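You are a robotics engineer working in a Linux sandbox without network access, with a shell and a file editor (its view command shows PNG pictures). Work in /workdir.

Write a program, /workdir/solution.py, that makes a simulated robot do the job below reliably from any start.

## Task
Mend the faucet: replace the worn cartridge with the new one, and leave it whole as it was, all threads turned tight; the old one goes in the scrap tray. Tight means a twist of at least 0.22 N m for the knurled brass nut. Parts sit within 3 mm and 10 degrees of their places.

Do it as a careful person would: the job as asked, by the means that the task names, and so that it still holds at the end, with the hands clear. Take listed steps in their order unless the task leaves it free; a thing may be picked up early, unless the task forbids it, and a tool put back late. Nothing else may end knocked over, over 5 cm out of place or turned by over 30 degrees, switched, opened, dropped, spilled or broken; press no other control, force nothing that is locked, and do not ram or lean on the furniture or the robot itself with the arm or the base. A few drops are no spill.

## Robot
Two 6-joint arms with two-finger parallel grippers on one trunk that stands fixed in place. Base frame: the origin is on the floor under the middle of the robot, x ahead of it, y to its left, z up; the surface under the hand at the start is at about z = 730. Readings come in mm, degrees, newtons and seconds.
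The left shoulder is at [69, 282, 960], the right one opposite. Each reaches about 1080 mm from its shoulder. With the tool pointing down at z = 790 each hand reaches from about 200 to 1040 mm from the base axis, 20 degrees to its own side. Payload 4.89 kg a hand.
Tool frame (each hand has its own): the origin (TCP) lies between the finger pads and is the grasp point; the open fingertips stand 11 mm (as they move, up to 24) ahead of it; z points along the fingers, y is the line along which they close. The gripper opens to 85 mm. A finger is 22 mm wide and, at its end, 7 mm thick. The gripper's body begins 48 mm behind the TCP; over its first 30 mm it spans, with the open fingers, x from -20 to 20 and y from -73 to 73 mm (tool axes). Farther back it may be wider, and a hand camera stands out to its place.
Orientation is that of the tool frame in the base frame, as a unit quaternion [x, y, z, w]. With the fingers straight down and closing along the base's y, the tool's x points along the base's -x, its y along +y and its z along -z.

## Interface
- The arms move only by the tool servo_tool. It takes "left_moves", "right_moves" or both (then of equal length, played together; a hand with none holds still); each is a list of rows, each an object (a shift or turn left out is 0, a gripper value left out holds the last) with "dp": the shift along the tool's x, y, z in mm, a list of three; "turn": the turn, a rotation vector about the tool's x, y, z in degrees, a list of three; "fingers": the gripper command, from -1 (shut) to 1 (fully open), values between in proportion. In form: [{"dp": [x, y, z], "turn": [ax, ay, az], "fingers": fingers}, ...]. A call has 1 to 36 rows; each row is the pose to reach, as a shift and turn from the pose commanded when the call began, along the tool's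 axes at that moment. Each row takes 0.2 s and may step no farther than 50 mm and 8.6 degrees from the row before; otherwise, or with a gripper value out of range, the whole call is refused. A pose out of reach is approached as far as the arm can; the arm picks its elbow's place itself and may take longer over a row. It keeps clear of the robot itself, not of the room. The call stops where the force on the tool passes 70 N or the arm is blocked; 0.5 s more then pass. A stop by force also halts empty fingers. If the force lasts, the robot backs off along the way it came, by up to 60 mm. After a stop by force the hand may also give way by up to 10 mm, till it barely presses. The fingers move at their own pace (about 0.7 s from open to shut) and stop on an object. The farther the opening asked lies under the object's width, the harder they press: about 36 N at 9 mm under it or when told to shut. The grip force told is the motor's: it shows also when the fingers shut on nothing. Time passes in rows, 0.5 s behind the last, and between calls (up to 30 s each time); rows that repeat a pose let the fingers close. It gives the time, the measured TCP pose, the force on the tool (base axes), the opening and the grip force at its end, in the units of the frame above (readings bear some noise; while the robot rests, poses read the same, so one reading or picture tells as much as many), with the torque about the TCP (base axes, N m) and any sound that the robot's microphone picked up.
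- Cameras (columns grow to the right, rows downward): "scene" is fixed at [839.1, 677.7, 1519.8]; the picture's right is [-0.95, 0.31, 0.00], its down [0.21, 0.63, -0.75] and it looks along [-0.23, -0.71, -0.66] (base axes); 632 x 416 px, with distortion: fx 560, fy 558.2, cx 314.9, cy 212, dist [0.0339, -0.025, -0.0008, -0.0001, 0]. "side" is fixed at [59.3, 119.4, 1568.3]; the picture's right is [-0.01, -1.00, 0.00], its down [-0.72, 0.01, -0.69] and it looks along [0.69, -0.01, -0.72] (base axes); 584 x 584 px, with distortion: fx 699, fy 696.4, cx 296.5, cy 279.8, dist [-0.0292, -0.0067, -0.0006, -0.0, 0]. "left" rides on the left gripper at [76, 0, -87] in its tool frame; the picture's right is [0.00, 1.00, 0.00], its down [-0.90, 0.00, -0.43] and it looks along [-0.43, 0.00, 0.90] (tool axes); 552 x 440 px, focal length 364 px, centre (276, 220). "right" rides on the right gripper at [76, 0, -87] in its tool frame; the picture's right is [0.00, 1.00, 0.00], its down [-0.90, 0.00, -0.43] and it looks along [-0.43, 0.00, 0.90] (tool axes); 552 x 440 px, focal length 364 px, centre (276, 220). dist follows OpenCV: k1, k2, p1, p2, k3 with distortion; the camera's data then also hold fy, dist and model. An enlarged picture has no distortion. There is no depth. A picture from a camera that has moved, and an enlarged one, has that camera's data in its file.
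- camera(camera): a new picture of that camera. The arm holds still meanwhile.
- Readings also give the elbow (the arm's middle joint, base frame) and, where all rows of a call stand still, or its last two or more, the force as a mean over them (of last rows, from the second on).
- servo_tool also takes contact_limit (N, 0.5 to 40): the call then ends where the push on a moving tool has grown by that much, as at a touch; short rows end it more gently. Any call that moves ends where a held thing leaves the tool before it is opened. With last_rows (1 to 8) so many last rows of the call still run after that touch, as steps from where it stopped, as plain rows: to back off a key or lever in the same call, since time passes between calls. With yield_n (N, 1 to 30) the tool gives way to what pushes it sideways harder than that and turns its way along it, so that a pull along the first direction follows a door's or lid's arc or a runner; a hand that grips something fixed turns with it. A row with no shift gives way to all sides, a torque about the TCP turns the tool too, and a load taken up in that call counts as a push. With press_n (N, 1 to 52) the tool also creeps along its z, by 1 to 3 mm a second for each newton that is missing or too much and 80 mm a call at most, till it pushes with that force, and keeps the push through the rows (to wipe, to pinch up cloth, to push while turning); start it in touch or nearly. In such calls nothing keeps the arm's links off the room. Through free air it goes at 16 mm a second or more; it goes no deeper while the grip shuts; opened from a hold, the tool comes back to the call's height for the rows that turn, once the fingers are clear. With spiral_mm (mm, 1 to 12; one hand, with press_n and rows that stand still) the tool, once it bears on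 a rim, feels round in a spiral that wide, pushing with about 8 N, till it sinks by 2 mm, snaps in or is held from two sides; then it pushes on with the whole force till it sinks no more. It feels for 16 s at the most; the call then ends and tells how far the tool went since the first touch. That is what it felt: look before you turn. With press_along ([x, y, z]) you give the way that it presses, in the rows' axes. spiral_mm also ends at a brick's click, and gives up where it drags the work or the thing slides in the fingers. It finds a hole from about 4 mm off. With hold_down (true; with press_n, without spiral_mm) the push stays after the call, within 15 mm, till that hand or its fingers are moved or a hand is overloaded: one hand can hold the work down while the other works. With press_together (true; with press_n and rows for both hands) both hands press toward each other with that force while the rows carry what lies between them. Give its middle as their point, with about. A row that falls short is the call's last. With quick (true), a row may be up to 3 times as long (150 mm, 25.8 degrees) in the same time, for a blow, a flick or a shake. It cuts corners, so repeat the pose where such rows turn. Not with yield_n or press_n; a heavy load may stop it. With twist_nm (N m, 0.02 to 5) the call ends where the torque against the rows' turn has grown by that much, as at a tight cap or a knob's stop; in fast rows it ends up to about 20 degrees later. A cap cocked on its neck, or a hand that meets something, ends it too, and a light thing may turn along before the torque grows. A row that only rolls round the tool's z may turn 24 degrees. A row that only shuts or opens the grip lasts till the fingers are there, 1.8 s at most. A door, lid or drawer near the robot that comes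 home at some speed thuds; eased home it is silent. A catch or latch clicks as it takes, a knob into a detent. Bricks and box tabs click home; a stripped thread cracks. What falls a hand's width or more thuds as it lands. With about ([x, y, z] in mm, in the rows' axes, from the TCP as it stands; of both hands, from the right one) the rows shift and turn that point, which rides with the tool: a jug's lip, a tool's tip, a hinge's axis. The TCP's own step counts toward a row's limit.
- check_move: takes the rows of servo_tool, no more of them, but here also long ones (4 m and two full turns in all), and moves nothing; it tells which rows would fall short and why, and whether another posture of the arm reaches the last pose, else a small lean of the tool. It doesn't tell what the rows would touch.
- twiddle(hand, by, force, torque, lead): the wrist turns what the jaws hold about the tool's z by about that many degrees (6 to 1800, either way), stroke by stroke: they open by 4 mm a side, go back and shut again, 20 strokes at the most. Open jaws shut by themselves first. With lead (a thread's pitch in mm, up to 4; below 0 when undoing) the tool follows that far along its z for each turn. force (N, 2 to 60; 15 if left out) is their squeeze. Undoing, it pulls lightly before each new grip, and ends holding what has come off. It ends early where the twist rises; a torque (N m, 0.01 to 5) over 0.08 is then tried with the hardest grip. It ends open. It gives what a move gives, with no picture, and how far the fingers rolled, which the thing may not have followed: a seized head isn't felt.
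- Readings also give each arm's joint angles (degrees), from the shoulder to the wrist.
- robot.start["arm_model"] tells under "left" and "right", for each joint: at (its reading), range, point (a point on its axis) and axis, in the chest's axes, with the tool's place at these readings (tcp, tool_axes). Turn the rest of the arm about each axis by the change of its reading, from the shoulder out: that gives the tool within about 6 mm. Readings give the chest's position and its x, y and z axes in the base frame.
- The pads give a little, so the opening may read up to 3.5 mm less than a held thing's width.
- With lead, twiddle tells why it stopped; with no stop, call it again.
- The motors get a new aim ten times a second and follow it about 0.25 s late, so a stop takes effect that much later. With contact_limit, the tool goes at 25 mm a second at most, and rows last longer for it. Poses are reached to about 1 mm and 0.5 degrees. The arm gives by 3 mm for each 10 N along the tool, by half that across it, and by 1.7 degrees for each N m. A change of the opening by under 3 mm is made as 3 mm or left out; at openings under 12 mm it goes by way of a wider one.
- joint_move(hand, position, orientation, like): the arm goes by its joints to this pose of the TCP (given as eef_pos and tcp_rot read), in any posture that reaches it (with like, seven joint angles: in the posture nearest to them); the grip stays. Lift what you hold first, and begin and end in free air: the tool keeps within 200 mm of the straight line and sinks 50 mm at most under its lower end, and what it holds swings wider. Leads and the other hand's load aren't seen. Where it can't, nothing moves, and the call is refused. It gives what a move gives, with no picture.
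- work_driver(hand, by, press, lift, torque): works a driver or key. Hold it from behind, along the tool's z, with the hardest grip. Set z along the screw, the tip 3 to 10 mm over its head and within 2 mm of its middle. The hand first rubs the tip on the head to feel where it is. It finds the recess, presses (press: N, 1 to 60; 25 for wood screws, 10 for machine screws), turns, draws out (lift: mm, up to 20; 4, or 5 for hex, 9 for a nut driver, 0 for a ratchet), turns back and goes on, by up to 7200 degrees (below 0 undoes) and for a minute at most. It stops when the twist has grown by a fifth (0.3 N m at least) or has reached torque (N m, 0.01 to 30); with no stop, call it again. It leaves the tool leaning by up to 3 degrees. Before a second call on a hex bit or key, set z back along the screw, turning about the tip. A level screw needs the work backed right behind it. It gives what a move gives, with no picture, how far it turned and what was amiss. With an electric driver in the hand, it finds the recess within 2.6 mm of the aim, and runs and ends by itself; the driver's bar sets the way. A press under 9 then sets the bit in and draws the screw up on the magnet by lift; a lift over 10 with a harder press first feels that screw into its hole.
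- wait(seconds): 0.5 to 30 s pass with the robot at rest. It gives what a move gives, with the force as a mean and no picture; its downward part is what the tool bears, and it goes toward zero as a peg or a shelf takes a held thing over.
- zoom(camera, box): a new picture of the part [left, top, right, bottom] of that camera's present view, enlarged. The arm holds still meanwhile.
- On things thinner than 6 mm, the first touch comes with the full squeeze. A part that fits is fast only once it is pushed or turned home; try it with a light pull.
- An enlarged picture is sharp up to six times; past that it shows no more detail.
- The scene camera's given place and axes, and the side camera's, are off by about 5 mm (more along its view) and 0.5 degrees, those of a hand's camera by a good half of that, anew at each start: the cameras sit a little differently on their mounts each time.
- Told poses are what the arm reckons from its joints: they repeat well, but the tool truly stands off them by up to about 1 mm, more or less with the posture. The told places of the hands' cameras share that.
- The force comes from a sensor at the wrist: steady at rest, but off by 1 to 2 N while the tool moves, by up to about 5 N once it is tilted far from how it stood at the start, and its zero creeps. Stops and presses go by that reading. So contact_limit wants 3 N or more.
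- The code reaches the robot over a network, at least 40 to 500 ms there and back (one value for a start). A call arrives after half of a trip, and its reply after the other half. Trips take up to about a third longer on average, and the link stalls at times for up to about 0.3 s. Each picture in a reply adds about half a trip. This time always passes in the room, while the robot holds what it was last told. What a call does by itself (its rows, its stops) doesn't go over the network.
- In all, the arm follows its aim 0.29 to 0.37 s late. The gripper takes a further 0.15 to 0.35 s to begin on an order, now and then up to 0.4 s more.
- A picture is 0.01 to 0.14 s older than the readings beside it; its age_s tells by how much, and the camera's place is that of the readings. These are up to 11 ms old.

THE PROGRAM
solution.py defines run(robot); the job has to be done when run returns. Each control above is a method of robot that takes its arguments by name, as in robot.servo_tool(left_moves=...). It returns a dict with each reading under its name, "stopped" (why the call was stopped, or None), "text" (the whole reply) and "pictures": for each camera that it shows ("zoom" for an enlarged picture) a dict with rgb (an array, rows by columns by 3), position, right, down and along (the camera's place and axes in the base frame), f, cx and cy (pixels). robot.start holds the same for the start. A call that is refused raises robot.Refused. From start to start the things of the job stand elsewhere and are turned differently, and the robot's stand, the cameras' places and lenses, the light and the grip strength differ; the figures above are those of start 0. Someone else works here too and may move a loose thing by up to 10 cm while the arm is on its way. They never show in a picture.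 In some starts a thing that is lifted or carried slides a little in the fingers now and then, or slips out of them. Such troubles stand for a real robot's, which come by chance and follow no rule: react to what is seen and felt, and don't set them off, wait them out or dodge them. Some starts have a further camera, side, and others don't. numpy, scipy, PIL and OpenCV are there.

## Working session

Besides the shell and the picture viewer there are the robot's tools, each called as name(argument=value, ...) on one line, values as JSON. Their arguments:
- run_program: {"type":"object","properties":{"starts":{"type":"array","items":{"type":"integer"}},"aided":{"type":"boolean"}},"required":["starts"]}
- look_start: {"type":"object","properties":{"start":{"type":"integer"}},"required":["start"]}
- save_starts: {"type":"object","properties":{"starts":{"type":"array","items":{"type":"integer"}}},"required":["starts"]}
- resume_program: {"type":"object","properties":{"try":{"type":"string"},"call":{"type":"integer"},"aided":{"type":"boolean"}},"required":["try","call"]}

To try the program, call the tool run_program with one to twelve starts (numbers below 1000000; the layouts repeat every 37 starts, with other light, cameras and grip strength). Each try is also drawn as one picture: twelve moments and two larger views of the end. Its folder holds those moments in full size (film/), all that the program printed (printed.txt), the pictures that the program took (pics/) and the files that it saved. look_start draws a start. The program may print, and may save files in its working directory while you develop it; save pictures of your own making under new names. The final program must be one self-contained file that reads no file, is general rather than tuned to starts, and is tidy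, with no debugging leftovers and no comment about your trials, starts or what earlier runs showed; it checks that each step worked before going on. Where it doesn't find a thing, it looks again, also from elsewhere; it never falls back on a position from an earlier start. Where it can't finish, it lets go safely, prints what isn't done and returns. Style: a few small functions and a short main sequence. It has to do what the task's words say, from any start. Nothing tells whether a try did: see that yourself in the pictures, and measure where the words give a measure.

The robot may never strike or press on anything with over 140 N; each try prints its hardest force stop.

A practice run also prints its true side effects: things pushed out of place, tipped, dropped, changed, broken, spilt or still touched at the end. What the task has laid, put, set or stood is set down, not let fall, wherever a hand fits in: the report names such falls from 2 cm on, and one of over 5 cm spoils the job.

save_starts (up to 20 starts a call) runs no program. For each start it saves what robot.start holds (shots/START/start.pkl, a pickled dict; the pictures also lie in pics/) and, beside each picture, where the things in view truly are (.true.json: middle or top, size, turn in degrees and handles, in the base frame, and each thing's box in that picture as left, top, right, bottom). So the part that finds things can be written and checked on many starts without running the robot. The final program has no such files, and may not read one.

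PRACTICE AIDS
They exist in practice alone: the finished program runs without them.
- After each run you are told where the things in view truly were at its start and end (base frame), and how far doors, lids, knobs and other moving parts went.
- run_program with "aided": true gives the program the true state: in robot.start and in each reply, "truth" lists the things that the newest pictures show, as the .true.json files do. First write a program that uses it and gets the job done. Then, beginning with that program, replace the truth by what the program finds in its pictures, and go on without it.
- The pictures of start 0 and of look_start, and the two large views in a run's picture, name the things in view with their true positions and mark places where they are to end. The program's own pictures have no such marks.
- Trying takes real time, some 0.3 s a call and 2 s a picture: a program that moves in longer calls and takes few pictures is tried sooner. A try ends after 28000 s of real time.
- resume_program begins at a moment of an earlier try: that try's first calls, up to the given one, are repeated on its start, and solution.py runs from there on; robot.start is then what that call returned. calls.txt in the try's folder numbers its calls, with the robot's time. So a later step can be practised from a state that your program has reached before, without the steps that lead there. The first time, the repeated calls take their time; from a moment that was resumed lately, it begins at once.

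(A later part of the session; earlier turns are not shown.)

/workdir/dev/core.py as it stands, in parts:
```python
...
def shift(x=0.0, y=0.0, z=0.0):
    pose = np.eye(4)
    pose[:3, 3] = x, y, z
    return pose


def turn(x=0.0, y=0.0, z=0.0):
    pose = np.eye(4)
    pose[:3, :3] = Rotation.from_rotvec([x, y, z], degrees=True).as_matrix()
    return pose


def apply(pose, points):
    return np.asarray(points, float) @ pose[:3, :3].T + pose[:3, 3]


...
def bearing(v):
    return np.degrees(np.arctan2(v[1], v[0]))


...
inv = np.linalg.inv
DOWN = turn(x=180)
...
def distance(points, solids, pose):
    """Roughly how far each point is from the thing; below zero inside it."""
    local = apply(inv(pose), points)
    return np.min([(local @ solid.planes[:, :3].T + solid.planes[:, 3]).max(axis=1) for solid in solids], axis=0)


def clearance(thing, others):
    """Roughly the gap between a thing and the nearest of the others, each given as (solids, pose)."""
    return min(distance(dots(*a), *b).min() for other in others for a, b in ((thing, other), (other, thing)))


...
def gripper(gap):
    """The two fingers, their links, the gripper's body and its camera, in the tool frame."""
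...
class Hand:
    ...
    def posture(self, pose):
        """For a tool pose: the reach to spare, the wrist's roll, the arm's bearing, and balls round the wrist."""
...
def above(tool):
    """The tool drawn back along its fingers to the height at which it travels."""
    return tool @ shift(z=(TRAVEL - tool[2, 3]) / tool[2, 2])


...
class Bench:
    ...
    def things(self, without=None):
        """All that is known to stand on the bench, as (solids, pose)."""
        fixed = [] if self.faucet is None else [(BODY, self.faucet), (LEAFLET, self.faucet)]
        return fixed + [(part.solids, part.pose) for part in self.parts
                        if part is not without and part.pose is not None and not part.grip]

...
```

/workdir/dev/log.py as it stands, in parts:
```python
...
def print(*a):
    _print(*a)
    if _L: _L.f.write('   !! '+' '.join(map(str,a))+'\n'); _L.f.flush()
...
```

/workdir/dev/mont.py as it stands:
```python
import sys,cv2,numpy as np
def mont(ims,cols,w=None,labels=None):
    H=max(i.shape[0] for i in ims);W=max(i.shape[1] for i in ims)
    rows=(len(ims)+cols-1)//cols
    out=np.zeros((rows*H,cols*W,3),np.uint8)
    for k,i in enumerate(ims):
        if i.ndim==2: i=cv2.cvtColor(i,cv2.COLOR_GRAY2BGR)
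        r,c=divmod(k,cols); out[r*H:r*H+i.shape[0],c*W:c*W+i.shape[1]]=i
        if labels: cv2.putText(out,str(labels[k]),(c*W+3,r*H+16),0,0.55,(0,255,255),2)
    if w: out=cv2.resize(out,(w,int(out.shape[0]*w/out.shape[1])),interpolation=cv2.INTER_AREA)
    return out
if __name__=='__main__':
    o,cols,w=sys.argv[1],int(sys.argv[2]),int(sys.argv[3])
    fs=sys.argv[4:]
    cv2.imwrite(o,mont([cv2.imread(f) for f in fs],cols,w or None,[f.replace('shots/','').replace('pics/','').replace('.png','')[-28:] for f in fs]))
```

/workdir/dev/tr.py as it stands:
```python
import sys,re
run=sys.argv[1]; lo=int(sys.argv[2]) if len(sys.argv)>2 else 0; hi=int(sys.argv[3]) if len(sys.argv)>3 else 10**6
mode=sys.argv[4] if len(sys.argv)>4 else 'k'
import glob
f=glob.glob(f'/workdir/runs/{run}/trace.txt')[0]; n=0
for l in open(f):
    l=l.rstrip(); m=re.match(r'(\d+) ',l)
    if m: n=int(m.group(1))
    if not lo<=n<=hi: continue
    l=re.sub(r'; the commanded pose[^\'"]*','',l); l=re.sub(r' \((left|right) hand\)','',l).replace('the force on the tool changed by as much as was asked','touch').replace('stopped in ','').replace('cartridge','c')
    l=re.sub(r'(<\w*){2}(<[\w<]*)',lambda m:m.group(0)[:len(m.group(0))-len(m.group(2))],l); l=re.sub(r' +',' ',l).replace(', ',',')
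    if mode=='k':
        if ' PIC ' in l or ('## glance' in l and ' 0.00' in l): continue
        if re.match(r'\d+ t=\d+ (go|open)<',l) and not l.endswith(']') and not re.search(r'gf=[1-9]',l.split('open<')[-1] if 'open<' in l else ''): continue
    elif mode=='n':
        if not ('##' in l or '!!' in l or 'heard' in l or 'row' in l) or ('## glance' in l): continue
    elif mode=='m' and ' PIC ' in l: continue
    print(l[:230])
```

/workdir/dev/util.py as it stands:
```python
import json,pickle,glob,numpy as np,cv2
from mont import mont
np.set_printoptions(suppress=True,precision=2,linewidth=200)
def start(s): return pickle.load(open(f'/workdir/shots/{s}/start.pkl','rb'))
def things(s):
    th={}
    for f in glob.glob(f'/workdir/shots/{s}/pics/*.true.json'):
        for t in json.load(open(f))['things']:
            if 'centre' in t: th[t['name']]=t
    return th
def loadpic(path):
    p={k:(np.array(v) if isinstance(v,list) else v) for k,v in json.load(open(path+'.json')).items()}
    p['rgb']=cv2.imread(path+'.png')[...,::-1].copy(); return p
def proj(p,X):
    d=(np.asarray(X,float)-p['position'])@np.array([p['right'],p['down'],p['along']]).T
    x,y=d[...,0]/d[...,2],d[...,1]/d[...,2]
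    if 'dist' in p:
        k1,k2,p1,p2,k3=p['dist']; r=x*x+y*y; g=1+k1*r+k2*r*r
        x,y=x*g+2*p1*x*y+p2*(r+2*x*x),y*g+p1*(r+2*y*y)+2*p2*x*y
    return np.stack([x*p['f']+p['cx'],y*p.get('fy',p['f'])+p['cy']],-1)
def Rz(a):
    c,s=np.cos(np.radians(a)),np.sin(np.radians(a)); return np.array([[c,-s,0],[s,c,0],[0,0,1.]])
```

View /workdir/start0/pics/000_scene.png

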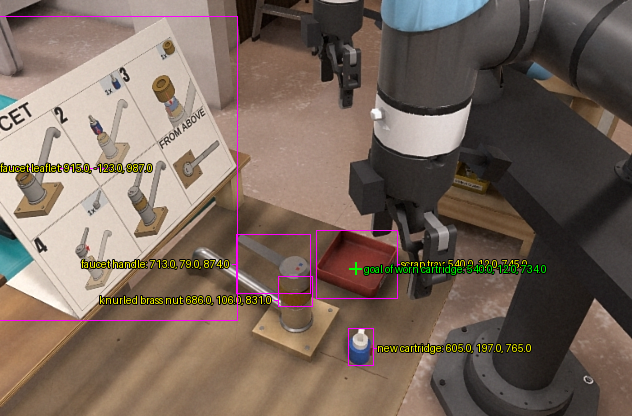

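```bash
cd /workdir && python3 dev/tr.py 013_start5 0 1000 n | cut -c1-170 | head -60; echo; python3 dev/tr.py 013_start6 0 1000 m | cut -c1-170 | head -40; cat shots/5/pics/000_scene.true.json | head -c 1800
```

```text
 ## spot faucet 0.54 p=[764. -7.7 730. ] yaw=84.1 tilt=0.0 TRUE [760.0,-10.0,831.0] 90 t0
 ## choose new c 0.74 p=[904.9 -83.1 730. ] yaw=104.9 tilt=0.0 TRUE [903.0,-85.0,765.0] 102 t0
 ## choose scrap tray 0.72 p=[897.8 40.9 730. ] yaw=-96.4 tilt=0.0
 ## faucet faucet 0.85 p=[759.7 -11.5 730. ] yaw=89.8 tilt=0.0 d=[-0.12 1.23 -0.4 ] r=[-0.15 0.21 0.06] TRUE [760.0,-10.0,831.0] 90 t0
 ## confirm handle 0.82 p=[759.9 -11.5 846.4] yaw=89.8 tilt=0.0 TRUE [760.0,-48.0,874.0] 90 t0
24 t=57 go<lift<fetch r p=[760.2,-11.1,898.2] F=[-0.4,-0.5,-2.7] Tz=-0.03 gap=48.0 gf=49.3 q7=-69.0 ['heard: pop']
 ## measure handle 0.91 p=[628.9 -11. 946.2] yaw=89.8 tilt=0.2 d=[-0.15 -0.12 0.39] r=[-0.12 -0.13 0. ] TRUE [629.0,-48.0,974.0] 90 t0
30 t=67 feel<set_down<park r p=[629.8,-11.3,752.0] F=[-0.1,-0.5,0.1] Tz=-0.02 gap=48.0 gf=49.3 q7=-65.1 ["row 8: touch's line,as far along as t"]
 ## confirm nut 0.83 p=[760. -11.4 817. ] yaw=51.9 tilt=0.0 TRUE [760.0,-10.0,831.0] 90 t0
 ## pull nut 0.00 TRUE [760.0,-10.0,833.0] 41 t0
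 ## pull nut 0.00 TRUE [760.0,-10.0,834.0] -9 t0
 ## pull nut 0.00 TRUE [760.0,-10.0,835.0] -59 t0
 ## pull nut 3.20 TRUE [760.0,-11.0,839.0] -109 t0
 ## measure nut 0.82 p=[726.2 113. 942.4] yaw=-4.0 tilt=0.7 d=[0.5 1.4 0.99] r=[ 0.01 -0.77 -0.39] TRUE [727.0,114.0,958.0] -109 t0
71 t=159 feel<set_down<park r p=[725.8,114.6,753.7] F=[0.4,0.0,-1.7] Tz=-0.02 gap=52.1 gf=49.2 q7=-145.3 ["row 8: touch's line,as far along as t"]
 ## find scrap tray 0.76 p=[895.6 36.5 730.5] yaw=-96.9 tilt=1.8 TRUE [897.0,40.0,745.0] -96 t0
 ## confirm worn c 0.88 p=[759. -11.4 806. ] yaw=89.3 tilt=0.0 TRUE [760.0,-8.0,841.0] 90 t0
 ## measure worn c 0.91 p=[839.9 37.7 890.1] yaw=91.6 tilt=0.6 d=[-0.28 -1.56 -1.08] r=[-1.25 -0.35 -2.1 ] TRUE [840.0,40.0,925.0] 89 t0
95 t=209 feel<set_down<scrap r p=[890.9,38.4,812.2] F=[0.0,0.4,0.6] Tz=-0.01 gap=8.7 gf=49.9 q7=24.4 ["row 8: touch's line,as far along as t"]
 ## find new c 0.00 TRUE [903.0,-85.0,765.0] 102 t0
 ## find new c 0.00 TRUE [903.0,-85.0,765.0] 102 t0
 ## find new c 0.00 TRUE [903.0,-85.0,765.0] 102 t0
 ## find new c 0.00 TRUE [903.0,-85.0,765.0] 102 t0
 ## find new c 0.00 TRUE [903.0,-85.0,765.0] 102 t0
 !! Trying again: the new c is nowhere to be seen.
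 ## find new c 0.00 TRUE [903.0,-85.0,765.0] 102 t0
 ## find new c 0.00 TRUE [903.0,-85.0,765.0] 102 t0
 ## find new c 0.00 TRUE [903.0,-85.0,765.0] 102 t0
 ## find new c 0.00 TRUE [903.0,-85.0,765.0] 102 t0
 ## find new c 0.00 TRUE [903.0,-85.0,765.0] 102 t0
 !! Trying again: the new c is nowhere to be seen.
 ## find new c 0.00 TRUE [903.0,-85.0,765.0] 102 t0
 ## find new c 0.00 TRUE [903.0,-85.0,765.0] 102 t0
 ## find new c 0.00 TRUE [903.0,-85.0,765.0] 102 t0
 ## find new c 0.00 TRUE [903.0,-85.0,765.0] 102 t0
 !! Trying again: the new c is nowhere to be seen.
 ## find new c 0.00 TRUE [903.0,-85.0,765.0] 102 t0
 ## find new c 0.00 TRUE [903.0,-85.0,765.0] 102 t0
 ## find new c 0.00 TRUE [903.0,-85.0,765.0] 102 t0
 ## find new c 0.00 TRUE [903.0,-85.0,765.0] 102 t0
 ## find new c 0.00 TRUE [903.0,-85.0,765.0] 102 t0
 !! Trying again: the new c is nowhere to be seen.
 ## find new c 0.00 TRUE [903.0,-85.0,765.0] 102 t0
 ## find new c 0.00 TRUE [903.0,-85.0,765.0] 102 t0
 ## find new c 0.00 TRUE [903.0,-85.0,765.0] 102 t0
 ## find new c 0.00 TRUE [903.0,-85.0,765.0] 102 t0
 !! Trying again: the new c is nowhere to be seen.
 !! Not done: the work on the new c failed again and again.

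 ## spot faucet 0.77 p=[521.7 507.6 730. ] yaw=-180.0 tilt=0.0 TRUE [510.0,510.0,831.0] -180 t0
 ## choose new c 0.75 p=[435. 656.9 730. ] yaw=-176.5 tilt=0.0 TRUE [422.0,659.0,765.0] 178 t0
 ## choose scrap tray 0.48 p=[591.9 353.8 730. ] yaw=84.1 tilt=0.0 TRUE [579.0,358.0,745.0] -180 t0
4 t=13 go<stand_by<choose_hand r p=[469.8,64.3,1180.0] F=[-0.1,0.1,-0.8] Tz=-0.01 gap=85.3 gf=0.1 q7=37.6
5 t=18 go<stand_by<choose_hand r p=[350.3,-400.3,1200.2] F=[0.0,0.5,-0.5] Tz=0.0 gap=85.3 gf=0.1 q7=-23.5
6 t=20 go<measure_faucet l p=[466.6,510.2,1159.9] F=[-0.1,-0.2,-1.0] Tz=0.01 gap=85.3 gf=0.1 q7=-31.4
7 t=25 go<measure_faucet l p=[560.6,495.7,1000.5] F=[0.3,-0.5,0.2] Tz=0.05 gap=85.3 gf=0.1 q7=-131.6
10 t=30 go<measure_faucet l p=[513.2,515.2,935.1] F=[1.0,-0.2,-0.2] Tz=0.04 gap=85.3 gf=0.0 q7=-45.3
12 t=36 go<measure_faucet l p=[551.3,503.4,1000.0] F=[-0.2,-0.8,-0.4] Tz=-0.01 gap=85.3 gf=0.0 q7=48.3
14 t=41 go<measure_faucet l p=[513.3,514.5,935.0] F=[0.5,-0.6,-0.3] Tz=0.03 gap=85.3 gf=0.0 q7=135.0
 ## faucet faucet 0.28 p=[510.8 510.2 730. ] yaw=-174.6 tilt=0.0 d=[-8.06 0.36 -3.07] r=[-0.17 2.42 -4.91] TRUE [510.0,510.0,831.0] -180 t0
 !! Not done: the faucet could not be measured.
{"time_s": 0.0, "things": [{"name": "new cartridge", "centre": [903.0, -85.0, 765.0], "size": [35.0, 38.0, 70.0], "yaw": -168.0, "tilt": 0, "foot_top_z": [730.0, 800.0], "box": [241, 314, 262, 342]}, {"name": "knurled brass nut", "centre": [760.0, -10.0, 831.0], "size": [54.0, 54.0, 28.0], "yaw": -180.0, "tilt": 0, "foot_top_z": [817.0, 845.0], "box": [306, 260, 334, 284]}, {"name": "faucet handle", "centre": [760.0, -48.0, 874.0], "size": [48.0, 124.0, 55.0], "yaw": -180.0, "tilt": 0, "foot_top_z": [846.0, 901.0], "box": [272, 224, 332, 274]}, {"name": "scrap tray", "top": [897.0, 40.0, 734.0],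 "size": [114.0, 114.0], "yaw": -6.0}, {"name": "faucet leaflet", "centre": [755.0, -334.0, 987.0], "size": [420.0, 155.0, 283.0], "yaw": 179.0, "tilt": 0, "foot_top_z": [845.0, 1128.0], "box": [45, 42, 272, 291]}]}
```

View /workdir/runs/013_start5/film.png

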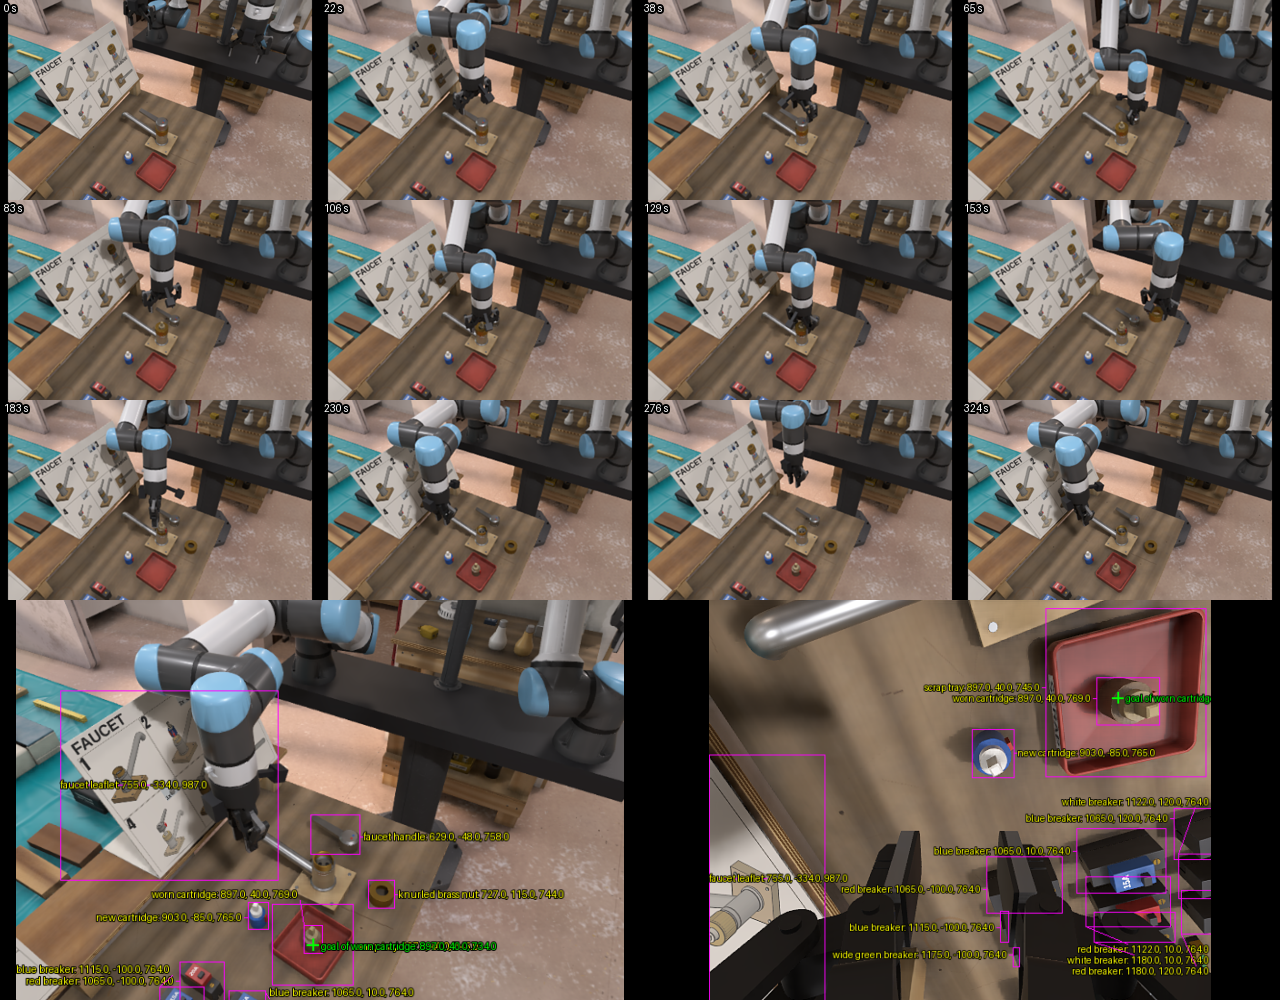

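```bash
cd /workdir/dev && cat > t5.py <<'E'
from util import start,things
from core import *
np.set_printoptions(suppress=True,precision=0,linewidth=200)
class R: pass
for s in range(36):
    T=things(s); n=T['knurled brass nut']; F=shift(*n['centre'][:2],730)@turn(z=n['yaw']-90)
    r=R(); r.start=start(s); b=Bench(r)
    L=lambda k: apply(inv(F),T[k].get('centre',T[k].get('top')))[:2] if k in T else None
    G=lambda k: np.array(T[k].get('centre',T[k].get('top')))
    sp=[[round(h.posture(shift(*G(k)[:2],z)@DOWN)[0]) for k,z in(('knurled brass nut',968),('new cartridge',922),('scrap tray',922)) if k in T] for h in b.hands.values()]
    print(s,F[:2,3],round(bearing(F[:,0])),'new',L('new cartridge'),'tray',L('scrap tray'),'leaf',L('faucet leaflet'),sp)
s=5; r=R(); r.start=start(s); T=things(s); b=Bench(r); b.hand=b.hands['right']; print(b.hand.base)
b.faucet=shift(760,-10,730)@turn(z=90)
point=np.array([904,-84,765.]); outward=bearing(point-b.hand.base)
for lean in (0,20,-20,40):
    tool=above(shift(*point)@turn(z=outward)@turn(y=-lean)@turn(z=0)@DOWN); p=b.hand.posture(tool)
    print(lean,tool[:3,3],round(p[0]),round(p[1]),[distance(p[3][:,:3],*t) for t in b.things()],clearance((gripper(85),tool),b.things()))
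E
python3 t5.py
```

```text
0 [686. 106.] 135 new [122.  -7.] tray [ 37. 170.] leaf [-324.    0.] [[179, 289, 263], [68, 76, 248]]
1 [710.  40.] 90 new [-65. -89.] tray [-53. 154.] leaf [-324.    0.] [[129, 38, 235], [88, 62, 252]]
2 [410. 510.] -180 new [ 143. -147.] tray [ 35. 123.] leaf [-324.    0.] [[61, 15, 17], [-102, -192, 34]]
3 [615.  35.] 135 new [ -81. -181.] tray [-86. 142.] leaf [-326.   -6.] [[202, 95, 147], [162, -7, 293]]
4 [810.  40.] 90 new [ -28. -163.] tray [  3. 159.] leaf [-324.    0.] [[45, -97, 195], [8, -107, 146]]
5 [760. -10.] 90 new [ -75. -143.] tray None leaf [-324.    5.] [[64, -80], [74, -6]]
6 [510. 510.] -180 new [  88. -149.] tray [-69. 152.] leaf [-324.    0.] [[159, 134, 222], [-141, -233, -33]]
7 [792.   0.] 135 new [ -60. -206.] tray [-75. 161.] leaf [-324.    0.] [[42, -71, 9], [42, -154, 179]]
8 [615.  35.] 135 new [ 113. -204.] tray [ 61. 139.] leaf [-326.  -16.] [[202, 253, 287], [162, -17, 276]]
9 [757. -35.] 135 new [   1. -214.] tray [-76. 172.] leaf None [[53, 2, 11], [88, -100, 231]]
10 [721. -71.] 135 new [  95. -101.] tray [100.  97.] leaf [-324.    0.] [[62, 145, 181], [134, 74, 263]]
11 [686.  35.] 135 new [-38. -99.] tray [ 33. 182.] leaf [-323.   -1.] [[146, 99, 213], [109, 23, 289]]
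12 [ 610. -510.] 90 new [ 112. -102.] tray [ 49. 146.] leaf [-322.    6.] [[-187, -142, -67], [257, 241, 106]]
13 [792.   0.] 135 new [ 35. -76.] tray [-55. 119.] leaf None [[42, 65, 25], [42, -9, 149]]
14 [660.  90.] 90 new [ -30. -175.] tray [-84. 133.] leaf [-324.    0.] [[193, 46, 268], [96, -10, 260]]
15 [721.  71.] 135 new [ -43. -146.] tray [ 52. 156.] leaf [-324.    0.] [[134, 58, 229], [62, -72, 232]]
16 [686. -35.] 135 new [ 16. -89.] tray [ 10. 146.] leaf [-322.   16.] [[109, 120, 142], [146, 80, 292]]
17 [544.  35.] 135 new [-122.  -92.] tray [ 45. 138.] leaf [-323.   -1.] [[255, 144, 274], [212, 129, 227]]
18 [792.   0.] 135 new [-103. -125.] tray [-47. 165.] leaf [-325.  -39.] [[42, -78, 37], [42, -91, 193]]
19 [ 757. -106.] 135 new [-152.  -87.] tray [-30. 142.] leaf [-323.   23.] [[14, -134, 6], [118, -5, 246]]
20 [ 610. -510.] 90 new [ 59. 113.] tray [-56. 129.] leaf [-323.    0.] [[-187, -72, -168], [257, 138, 146]]
21 [810.  40.] 90 new [  39. -135.] tray [ 26. 166.] leaf [-324.    0.] [[45, -46, 212], [8, -113, 138]]
22 [757.  35.] 135 new [-38. -79.] tray [ 80. 142.] leaf None [[88, 43, 205], [53, -17, 216]]
23 [757. -35.] 135 new [-122.  -74.] tray None leaf None [[54, -65], [88, -4]]
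24 [651.  71.] 135 new [122. -82.] tray [-92. 158.] leaf [-323.    1.] [[192, 292, 141], [114, 51, 264]]
25 [660. -10.] 90 new [ 155. -106.] tray None leaf [-324.    0.] [[143, 140], [154, -3]]
26 [615.  35.] 135 new [-141. -149.] tray [ 55. 171.] leaf [-323.  -11.] [[202, 51, 280], [162, 12, 243]]
27 [660.  90.] 90 new [  75. -185.] tray [ 50. 173.] leaf [-324.    0.] [[193, 74, 211], [96, -76, 191]]
28 [686.  35.] 135 new [  19. -228.] tray [-99. 150.] leaf [-323.   -1.] [[146, 97, 85], [109, -95, 241]]
29 [651.  71.] 135 new [  -1. -110.] tray [ -2. 175.] leaf [-323.    1.] [[192, 173, 227], [114, 22, 295]]
30 [686. 106.] 135 new [   7. -167.] tray [ 61. 151.] leaf [-325.   23.] [[179, 134, 284], [68, -81, 231]]
31 [544.  35.] 135 new [ -57. -190.] tray [-78. 146.] leaf [-323.   -1.] [[255, 177, 198], [212, 43, 227]]
32 [610. -60.] 90 new [ -9. -75.] tray [ 46. 137.] leaf [-323.    0.] [[151, 105, 292], [218, 179, 279]]
33 [686.  35.] 135 new [ -52. -107.] tray [-105.  110.] leaf [-325.  -28.] [[146, 83, 78], [109, 12, 203]]
34 [ 560. -460.] 90 new [-96. -76.] tray [-99. 161.] leaf [-323.    0.] [[-120, -228, -132], [201, 292, 66]]
35 [757. -35.] 135 new [ -57. -184.] tray [ -3. 147.] leaf None [[53, -39, 81], [88, -86, 237]]
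[  60. -420.  960.]
0 [904. -84. 968.] -20 -172 [array([379., 379., 347.]), array([261., 239., 120.])] 99.28128455289618
20 [ 835. -111.  968.] 141 -170 [array([347., 328., 284.]), array([201., 173.,  54.])] 91.68462382748507
-20 [973. -57. 968.] -182 -173 [array([364., 398., 398.]), array([312., 299., 181.])] 151.87201028425693
40 [ 746. -147.  968.] 282 -170 [array([322., 288., 281.]), array([129.,  99., -21.])] 55.63719886880793
```

```bash
cd /workdir && for r in 012_start0 013_start3 013_start4 013_start9; do echo == $r; python3 dev/tr.py $r 0 1000 m | grep -B3 -A7 -m2 -E "left the tool|slipped" | grep -v "glance" | cut -c1-175 | head -24; done
```

```text
== 012_start0
114 t=230 go<settle<take l p=[606.7,195.2,804.4] F=[1.0,-1.2,-0.1] Tz=0.0 gap=30.8 gf=0.0 q7=-21.4
115 t=231 go<settle<take l p=[607.1,195.5,803.5] F=[-0.3,-1.1,-0.1] Tz=0.01 gap=30.8 gf=0.0 q7=-21.8
116 t=232 open<take<fetch l p=[607.5,196.1,803.5] F=[0.2,-1.0,0.4] Tz=0.01 gap=8.7 gf=36.2 q7=-21.9
117 t=235 go<lift<fetch l p=[607.4,196.2,828.6] F=[-0.4,-0.9,-0.2] Tz=0.0 gap=0.0 gf=28.9 q7=-21.9 ['row 9: the held thing left the tool']
 !! Trying again: a move was stopped: row 9: the held thing left the tool
118 t=236 open<recover l p=[607.4,196.2,828.6] F=[-0.5,-0.8,-0.2] Tz=0.0 gap=49.6 gf=0.1 q7=-21.9
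119 t=238 go<recover l p=[608.0,195.9,968.7] F=[0.2,-0.5,-0.3] Tz=0.0 gap=49.6 gf=0.0 q7=-21.9
120 t=239 go<look<find l p=[606.9,196.1,967.5] F=[0.1,-1.1,-0.3] Tz=0.01 gap=49.6 gf=0.0 q7=-22.0
122 t=241 go<look<find l p=[603.9,197.1,968.5] F=[0.5,-0.3,0.6] Tz=0.01 gap=49.6 gf=0.1 q7=-22.0
124 t=246 go<look<find l p=[604.3,197.9,967.7] F=[0.1,-0.1,-0.2] Tz=0.01 gap=49.6 gf=0.0 q7=95.4
125 t=248 go<look<find l p=[604.3,197.8,967.7] F=[-0.4,-0.2,-0.4] Tz=0.0 gap=49.6 gf=0.1 q7=97.9
 ## find new c 0.78 p=[608. 195.5 728.9] yaw=149.8 tilt=0.1 TRUE [606.0,197.0,765.0] 149 t0
== 013_start3
117 t=235 open<take<fetch l p=[800.7,105.4,805.3] F=[-0.1,-0.1,-0.1] Tz=-0.01 gap=9.2 gf=44.9 q7=-44.9
118 t=238 go<lift<fetch l p=[800.6,105.6,835.4] F=[0.2,-0.4,-1.6] Tz=-0.03 gap=8.8 gf=45.0 q7=-44.9
119 t=240 go<lift<fetch l p=[800.6,105.4,967.8] F=[-0.1,0.0,-0.3] Tz=-0.03 gap=7.9 gf=1.6 q7=-44.9
120 t=240 go<lower_into_place<insert l p=[798.7,104.8,968.3] F=[0.0,0.0,-0.2] Tz=-0.01 gap=0.0 gf=35.8 q7=-44.8 ['heard: thud','row 1: the held thing left the tool']
 !! Trying again: a move was stopped: row 1: the held thing left the tool
121 t=242 open<recover l p=[798.8,104.8,968.3] F=[0.1,0.1,-0.5] Tz=-0.02 gap=49.9 gf=0.0 q7=-44.8
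122 t=243 go<recover l p=[798.8,104.7,968.3] F=[0.4,-0.2,-0.2] Tz=-0.01 gap=49.9 gf=0.1 q7=-44.8
123 t=244 go<look<find l p=[798.8,104.7,968.3] F=[0.1,0.1,-0.4] Tz=-0.01 gap=49.9 gf=0.0 q7=-44.8
125 t=251 go<look<find l p=[843.8,162.3,968.0] F=[-0.6,-0.2,0.0] Tz=-0.02 gap=49.9 gf=0.1 q7=-49.5
127 t=256 go<look<find l p=[844.1,161.5,967.4] F=[0.6,-0.1,-0.7] Tz=-0.02 gap=49.9 gf=0.0 q7=68.2
128 t=257 go<look<find l p=[844.0,161.5,967.3] F=[0.2,0.1,-0.2] Tz=-0.03 gap=49.9 gf=0.0 q7=70.4
 ## find new c 0.73 p=[821.5 138.3 746.1] yaw=131.9 tilt=90.8 TRUE [847.0,161.0,746.0] 41 t90
== 013_start4
94 t=197 open<take<fetch l p=[808.3,38.1,880.0] F=[-0.6,1.5,0.0] Tz=0.04 gap=8.8 gf=35.3 q7=17.6
95 t=200 go<lift<fetch l p=[808.5,37.7,910.9] F=[-0.2,-0.5,-1.6] Tz=0.01 gap=8.8 gf=35.6 q7=17.6
96 t=202 go<lift<fetch l p=[808.6,37.4,968.3] F=[-0.5,-0.2,-1.7] Tz=0.0 gap=8.8 gf=36.1 q7=17.6
97 t=203 go<set_down<scrap l p=[658.0,40.6,968.0] F=[-0.5,-0.2,-0.1] Tz=0.03 gap=0.0 gf=27.7 q7=21.2 ['heard: thud','row 6: the held thing left the tool']
 !! Trying again: a move was stopped: row 6: the held thing left the tool
98 t=205 open<recover l p=[657.9,40.5,968.2] F=[-0.1,-0.6,-0.1] Tz=0.01 gap=49.9 gf=0.0 q7=21.2
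99 t=206 go<recover l p=[657.8,40.5,968.1] F=[0.0,-0.4,-0.4] Tz=0.01 gap=49.9 gf=0.1 q7=21.2
100 t=207 go<look<find l p=[659.0,39.9,967.9] F=[0.3,-0.5,-0.3] Tz=0.03 gap=49.9 gf=0.0 q7=21.1
102 t=212 go<look<find l p=[773.4,151.9,967.9] F=[-0.9,-0.7,-0.7] Tz=0.0 gap=49.9 gf=0.0 q7=10.0
104 t=217 go<look<find l p=[772.8,151.6,968.1] F=[-0.3,-0.5,-0.1] Tz=0.03 gap=49.9 gf=0.0 q7=125.1
105 t=218 go<look<find l p=[772.9,151.6,968.2] F=[-0.6,0.1,0.2] Tz=0.02 gap=49.9 gf=0.1 q7=130.1
 ## find worn c 0.52 p=[798.3 178.1 749. ] yaw=129.7 tilt=99.2 TRUE [733.0,89.0,749.0] 48 t90
== 013_start9
63 t=146 roll<unscrew l p=[756.0,-34.9,845.1] F=[0.0,2.6,-0.5] Tz=-0.02 gap=52.8 gf=39.9 q7=154.9
64 t=147 unscrew l p=[756.1,-35.3,849.3] F=[0.3,0.7,-2.0] Tz=-0.02 gap=52.8 gf=40.3 q7=154.9
 ## pull nut 4.20 TRUE [757.0,-36.0,840.0] -67 t0
65 t=150 go<lift<unscrew l p=[756.1,-35.4,877.9] F=[0.4,-0.1,-0.2] Tz=-0.02 gap=32.8 gf=2.0 q7=154.9 ['row 10: the held thing left the tool']
 !! Trying again: a move was stopped: row 10: the held thing left the tool
66 t=151 open<recover l p=[756.2,-35.4,878.3] F=[-0.2,0.1,-0.1] Tz=-0.02 gap=33.3 gf=0.1 q7=154.9
67 t=153 go<recover l p=[756.1,-35.2,968.4] F=[0.0,-0.1,0.1] Tz=-0.02 gap=33.3 gf=0.2 q7=154.9
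68 t=154 go<look<find l p=[756.1,-35.2,968.1] F=[0.0,0.0,-0.1] Tz=-0.01 gap=33.3 gf=0.1 q7=154.9
70 t=156 go<look<find l p=[648.6,69.6,967.8] F=[0.6,-0.5,0.3] Tz=-0.03 gap=33.3 gf=0.0 q7=150.4
72 t=159 go<look<find l p=[620.2,-100.5,967.8] F=[0.5,0.2,-0.1] Tz=0.0 gap=33.3 gf=0.1 q7=163.7
74 t=162 go<look<find l p=[780.8,20.8,968.2] F=[-0.3,-0.6,0.2] Tz=-0.02 gap=33.3 gf=0.0 q7=150.6
76 t=168 go<look<find l p=[781.7,20.8,968.0] F=[0.2,-0.5,0.6] Tz=0.01 gap=33.3 gf=0.2 q7=45.6Traceback (most recent call last):
  File "/workdir/dev/tr.py", line 18, in <module>
    print(l[:230])
    ~~~~~^^^^^^^^^
BrokenPipeError: [Errno 32] Broken pipe
```

```bash
cd /workdir && for r in 013_start1 013_start2 013_start7 013_start8 013_start10 013_start11 013_start13 012_start12; do echo -n "$r: "; grep -E "roll<screw_on|open<grip_nut<screw_on" runs/$r/trace.txt | tail -12 | sed -E 's/.* (roll|open)<.*Tz=([-0-9.]+) gap=([0-9.]+).*/\1\2/; s/roll//' | tr '\n' ' '; echo; done; python3 dev/tr.py 013_start2 150 1000 k | grep -E "screw_on|push_on|lowered" | cut -c1-150 | tail -32
```

```text
013_start1: 0.4 0.38 0.27 0.27 0.28 0.23 0.17 0.17 0.14 0.1 0.43 0.53 
013_start2: open-0.02 0.06 open0.03 open0.0 0.06 open0.02 open0.04 -0.2 open0.0 open0.19 0.41 0.47 
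013_start7: open-0.04 -0.05 open-0.02 open-0.02 -0.02 0.04 0.21 0.2 0.27 0.36 0.35 0.51 
013_start8: open0.01 open0.03 0.04 open0.0 open0.03 0.05 open0.01 open-0.02 -0.47 open-0.01 open0.02 0.6 
013_start10: open0.01 0.03 open0.0 open0.03 0.04 open0.0 open0.02 -0.44 open-0.01 open-0.24 0.12 0.69 
013_start11: open0.03 open-0.01 0.05 open0.02 open0.0 0.04 open0.01 open0.04 -0.51 open0.01 open-0.02 0.81 
013_start13: 0.03 open0.0 open-0.03 0.03 open0.0 open0.0 -0.63 open0.02 open-0.15 0.18 0.24 0.51 
012_start12: open-0.03 0.01 0.03 0.04 0.03 0.14 0.07 0.29 0.21 0.36 0.42 0.53 
150 t=308 roll<grip_nut<screw_on l p=[410.1,509.2,844.4] F=[0.0,0.2,-0.6] Tz=0.0 gap=70.9 gf=0.2 q7=155.2
153 t=311 open<grip_nut<screw_on l p=[409.9,509.7,846.3] F=[0.3,-0.3,-0.4] Tz=-0.01 gap=53.6 gf=21.4 q7=155.0
154 t=312 screw_on l p=[409.9,509.7,846.3] F=[-1.1,-0.8,4.9] Tz=-0.02 gap=53.6 gf=21.3 q7=155.0
155 t=318 roll<screw_on l p=[410.1,509.6,844.9] F=[-1.8,-0.5,5.0] Tz=0.06 gap=53.6 gf=21.2 q7=-154.5
157 t=324 roll<grip_nut<screw_on l p=[410.0,509.7,843.3] F=[-0.1,0.0,-0.3] Tz=0.03 gap=70.5 gf=0.0 q7=155.4
159 t=326 open<grip_nut<screw_on l p=[410.1,509.7,844.4] F=[0.0,0.1,-0.4] Tz=-0.02 gap=52.4 gf=16.2 q7=155.3
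160 t=328 screw_on l p=[410.1,509.7,844.4] F=[-0.6,0.0,2.2] Tz=-0.01 gap=52.4 gf=16.1 q7=155.3
161 t=334 roll<screw_on l p=[410.0,509.8,843.0] F=[0.0,-0.4,2.7] Tz=0.06 gap=52.0 gf=15.9 q7=-155.2
163 t=340 roll<grip_nut<screw_on l p=[410.0,509.8,841.9] F=[-0.3,-0.1,-0.1] Tz=0.0 gap=69.9 gf=0.1 q7=155.2
165 t=342 open<grip_nut<screw_on l p=[410.2,509.7,843.4] F=[0.0,-0.5,0.2] Tz=0.0 gap=53.6 gf=18.7 q7=155.1
166 t=343 screw_on l p=[410.2,509.7,843.3] F=[-0.5,-0.6,2.4] Tz=0.01 gap=53.6 gf=19.0 q7=155.2
167 t=349 roll<screw_on l p=[410.1,509.9,841.5] F=[0.3,-0.3,2.7] Tz=0.06 gap=53.6 gf=19.2 q7=-155.2
169 t=355 roll<grip_nut<screw_on l p=[410.0,509.7,840.5] F=[-0.3,0.0,-0.5] Tz=0.01 gap=70.5 gf=0.0 q7=155.3
171 t=358 open<grip_nut<screw_on l p=[410.1,509.8,842.2] F=[1.0,-2.5,-0.2] Tz=0.04 gap=53.6 gf=21.6 q7=155.1
172 t=359 screw_on l p=[410.1,509.8,842.2] F=[-0.1,-4.1,3.2] Tz=-0.03 gap=53.6 gf=21.3 q7=155.1
173 t=363 roll<screw_on l p=[410.1,509.6,841.2] F=[-0.3,-0.3,-0.5] Tz=-0.2 gap=53.6 gf=22.7 q7=5.0 ['row 15: the torque grew by the amount asked']
175 t=366 roll<grip_nut<screw_on l p=[410.1,509.5,841.3] F=[0.0,0.1,-0.7] Tz=0.02 gap=70.5 gf=0.0 q7=61.0
179 t=371 open<grip_nut<screw_on l p=[410.1,509.7,841.1] F=[-0.2,-0.9,3.9] Tz=0.19 gap=54.0 gf=54.3 q7=60.4
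180 t=372 roll<screw_on l p=[410.1,509.7,841.1] F=[-1.9,-1.7,2.7] Tz=0.41 gap=54.0 gf=54.5 q7=60.2
181 t=373 roll<screw_on l p=[410.1,509.8,841.0] F=[-1.5,-0.7,0.6] Tz=0.47 gap=54.0 gf=53.7 q7=59.1
197 t=406 feel<lower_into_place<push_on l p=[410.2,509.4,869.1] F=[-0.8,0.4,0.0] Tz=0.0 gap=48.0 gf=54.3 q7=-35.6 ["row 13: touch's line,as far along 
 ## lowered handle 0.71 p=[410.5 510.7 847.1] yaw=179.8 tilt=0.1 TRUE [448.0,509.0,875.0] -180 t0
198 t=409 push_on l p=[410.3,509.4,868.8] F=[-2.0,1.2,17.9] Tz=0.01 gap=48.0 gf=53.4 q7=-35.6
201 t=415 open<push_on l p=[410.1,509.0,911.3] F=[-0.1,0.0,-0.9] Tz=0.01 gap=0.0 gf=41.1 q7=-35.7
202 t=416 feel<push_on l p=[410.2,509.1,909.4] F=[0.1,0.1,0.3] Tz=0.0 gap=0.0 gf=40.6 q7=-35.7 ["row 3: touch's line,as far along as th"]
203 t=420 push_on l p=[410.2,509.0,907.7] F=[-8.3,-4.9,44.8] Tz=0.02 gap=0.0 gf=44.3 q7=-35.7 ['heard: snap']
```

```bash
cd /workdir && sed -n 178,184p runs/013_start2/calls.txt | cut -c1-150; cat > solution.py <<'E'
def run(robot):
    for k in range(40):
        r=robot.servo_tool(left_moves=[{"turn":[0,0,0.75]},{"turn":[0,0,1.5]}])
        ex=[l[:80] for l in r['text'].split('\n') if not l.startswith(('time','left','right','chest'))]
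        print(k,r['left_torque'][2],r['left_joint angles'][6],r['left_eef_pos'][2],ex or '',end=' | ')
        if 'crack' in r['text']: break
E
```

```text
178 368.4 s servo_tool
179 370.9 s servo_tool
180 371.9 s servo_tool
181 372.9 s servo_tool
182 374.9 s servo_tool
183 376.7 s servo_tool
184 378.3 s servo_tool
```

resume_program(try="013_start2", call=181)

```text
start 2: the program ran to its end; ended at 423 s after 40 calls; force stops 0; side effects: faucet nut is still touched; picture: runs/014_start2/film.png
truly, at the start (base frame, mm): new cartridge middle [267.0, 657.0, 765.0], turned -175.0 degrees; knurled brass nut middle [410.0, 510.0, 831.0], turned -90.0 degrees; faucet handle middle [448.0, 510.0, 874.0], turned -90.0 degrees; scrap tray top [375.0, 387.0, 734.0], turned -83.0 degrees; scrap tray middle [375.0, 387.0, 745.0], turned -83.0 degrees; faucet leaflet middle [734.0, 510.0, 987.0], turned -90.0 degrees; blue breaker middle [390.0, 815.0, 764.0], turned -90.0 degrees; blue breaker middle [280.0, 815.0, 764.0], turned -88.0 degrees
truly, at the end (base frame, mm): new cartridge middle [409.0, 509.0, 841.0], turned -95.0 degrees; knurled brass nut middle [410.0, 510.0, 831.0], turned 81.0 degrees; faucet handle middle [448.0, 639.0, 758.0], turned -90.0 degrees; worn cartridge middle [372.0, 387.0, 769.0], turned -90.0 degrees; scrap tray top [375.0, 387.0, 734.0], turned -83.0 degrees; scrap tray middle [375.0, 387.0, 745.0], turned -83.0 degrees; blue breaker middle [390.0, 815.0, 764.0], turned -90.0 degrees; faucet leaflet middle [734.0, 510.0, 987.0], turned -90.0 degrees; red breaker middle [500.0, 815.0, 764.0], turned -92.0 degrees; blue breaker middle [280.0, 815.0, 764.0], turned -88.0 degrees; red breaker middle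 [390.0, 872.0, 764.0], turned -90.0 degrees; blue breaker middle [500.0, 865.0, 764.0], turned -89.0 degrees; white breaker middle [280.0, 872.0, 764.0], turned -91.0 degrees; white breaker middle [390.0, 930.0, 764.0], turned -88.0 degrees; wide green breaker middle [500.0, 925.0, 764.0], turned -91.0 degrees; red breaker middle [280.0, 930.0, 764.0], turned -92.0 degrees
truly, parts that move: spare battery catch slides from 0 (shut) to 4 (open) mm: -0 at the start, -0 to -0 on the way, -0 at the end
0 0.63 57.6 841.1  | 1 0.73 56.3 841.0  | 2 0.71 54.7 840.9  | 3 0.59 53.3 840.9  | 4 0.54 51.5 841.0  | 5 0.39 49.6 841.0  | 6 0.4 48.3 841.0  | 7 0.28 46.3 841.0  | 8 0.06 44.7 841.0  | 9 0.04 43.2 841.1  | 10 0.23 41.8 841.1  | 11 0.56 41.2 841.1  | 12 0.68 40.1 841.1  | 13 0.95 38.4 841.0  | 14 0.78 36.8 841.0  | 15 0.62 35.4 840.9  | 16 0.63 34.1 840.8  | 17 1.1 32.7 840.8  | 18 1.25 31.6 840.8  | 19 0.62 29.7 840.8  | 20 1.2 28.6 840.8  | 21 1.34 27.5 840.8  | 22 1.04 25.5 840.9  | 23 1.03 23.8 840.9  | 24 1.02 22.5 840.9  | 25 0.98 20.8 840.9  | 26 0.88 19.0 841.0  | 27 0.86 17.5 841.0  | 28 0.84 16.0 841.1  | 29 0.76 14.6 841.1  | 30 0.7 12.9 841.2  | 31 0.48 10.9 841.3  | 32 0.53 9.6 841.3  | 33 0.44 8.0 841.4  | 34 0.25 6.3 841.5  | 35 0.1 4.2 841.4  | 36 0.09 2.8 841.5  | 37 -0.47 0.8 841.5  | 38 -0.08 0.2 841.4  | 39 0.68 -0.6 841.4  |
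```

```bash
cd /workdir && for r in 013_start1 013_start2 013_start7 013_start8 013_start10 013_start11 013_start13 012_start12; do echo -n "$r: first "; grep -m1 -oE "knur \[[^|]*" runs/$r/trace.txt | tr '\n' ' '; echo -n " last "; grep -oE "(knur|new |fauc) \[[^|]*" runs/$r/trace.txt | tail -3 | tr '\n' ' '; echo; done
```

```text
013_start1: first knur [710, 40, 831] -180 t0   last new  [710, 42, 841] 180 t0  knur [710, 40, 831] -21 t0  fauc [711, 2, 874] -179 t0  
013_start2: first knur [410, 510, 831] -90 t0   last new  [409, 509, 841] -93 t0  knur [410, 510, 831] 95 t0  fauc [448, 510, 874] -90 t0  
013_start7: first knur [792, 0, 831] -135 t0   last new  [791, 2, 841] -135 t0  knur [792, 0, 831] -42 t0  fauc [818, -28, 874] -137 t0  
013_start8: first knur [615, 35, 831] -135 t0   last new  [615, 36, 841] -137 t0  knur [615, 35, 831] -7 t0  fauc [642, 9, 874] -135 t0  
013_start10: first knur [721, -71, 831] -135 t0   last new  [719, -69, 841] -136 t0  knur [721, -71, 831] 29 t0  fauc [747, -98, 874] -137 t0  
013_start11: first knur [686, 35, 831] -135 t0   last new  [685, 36, 841] -135 t0  knur [686, 35, 831] 25 t0  fauc [712, 8, 874] -136 t0  
013_start13: first knur [792, 0, 831] -135 t0   last new  [791, 2, 841] -135 t0  knur [792, 0, 831] 21 t0  fauc [819, -27, 875] -135 t0  
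012_start12: first knur [610, -510, 831] -180 t0   last new  [611, -508, 841] 179 t0  knur [610, -510, 831] -24 t0  fauc [610, -548, 874] -180 t0  
```

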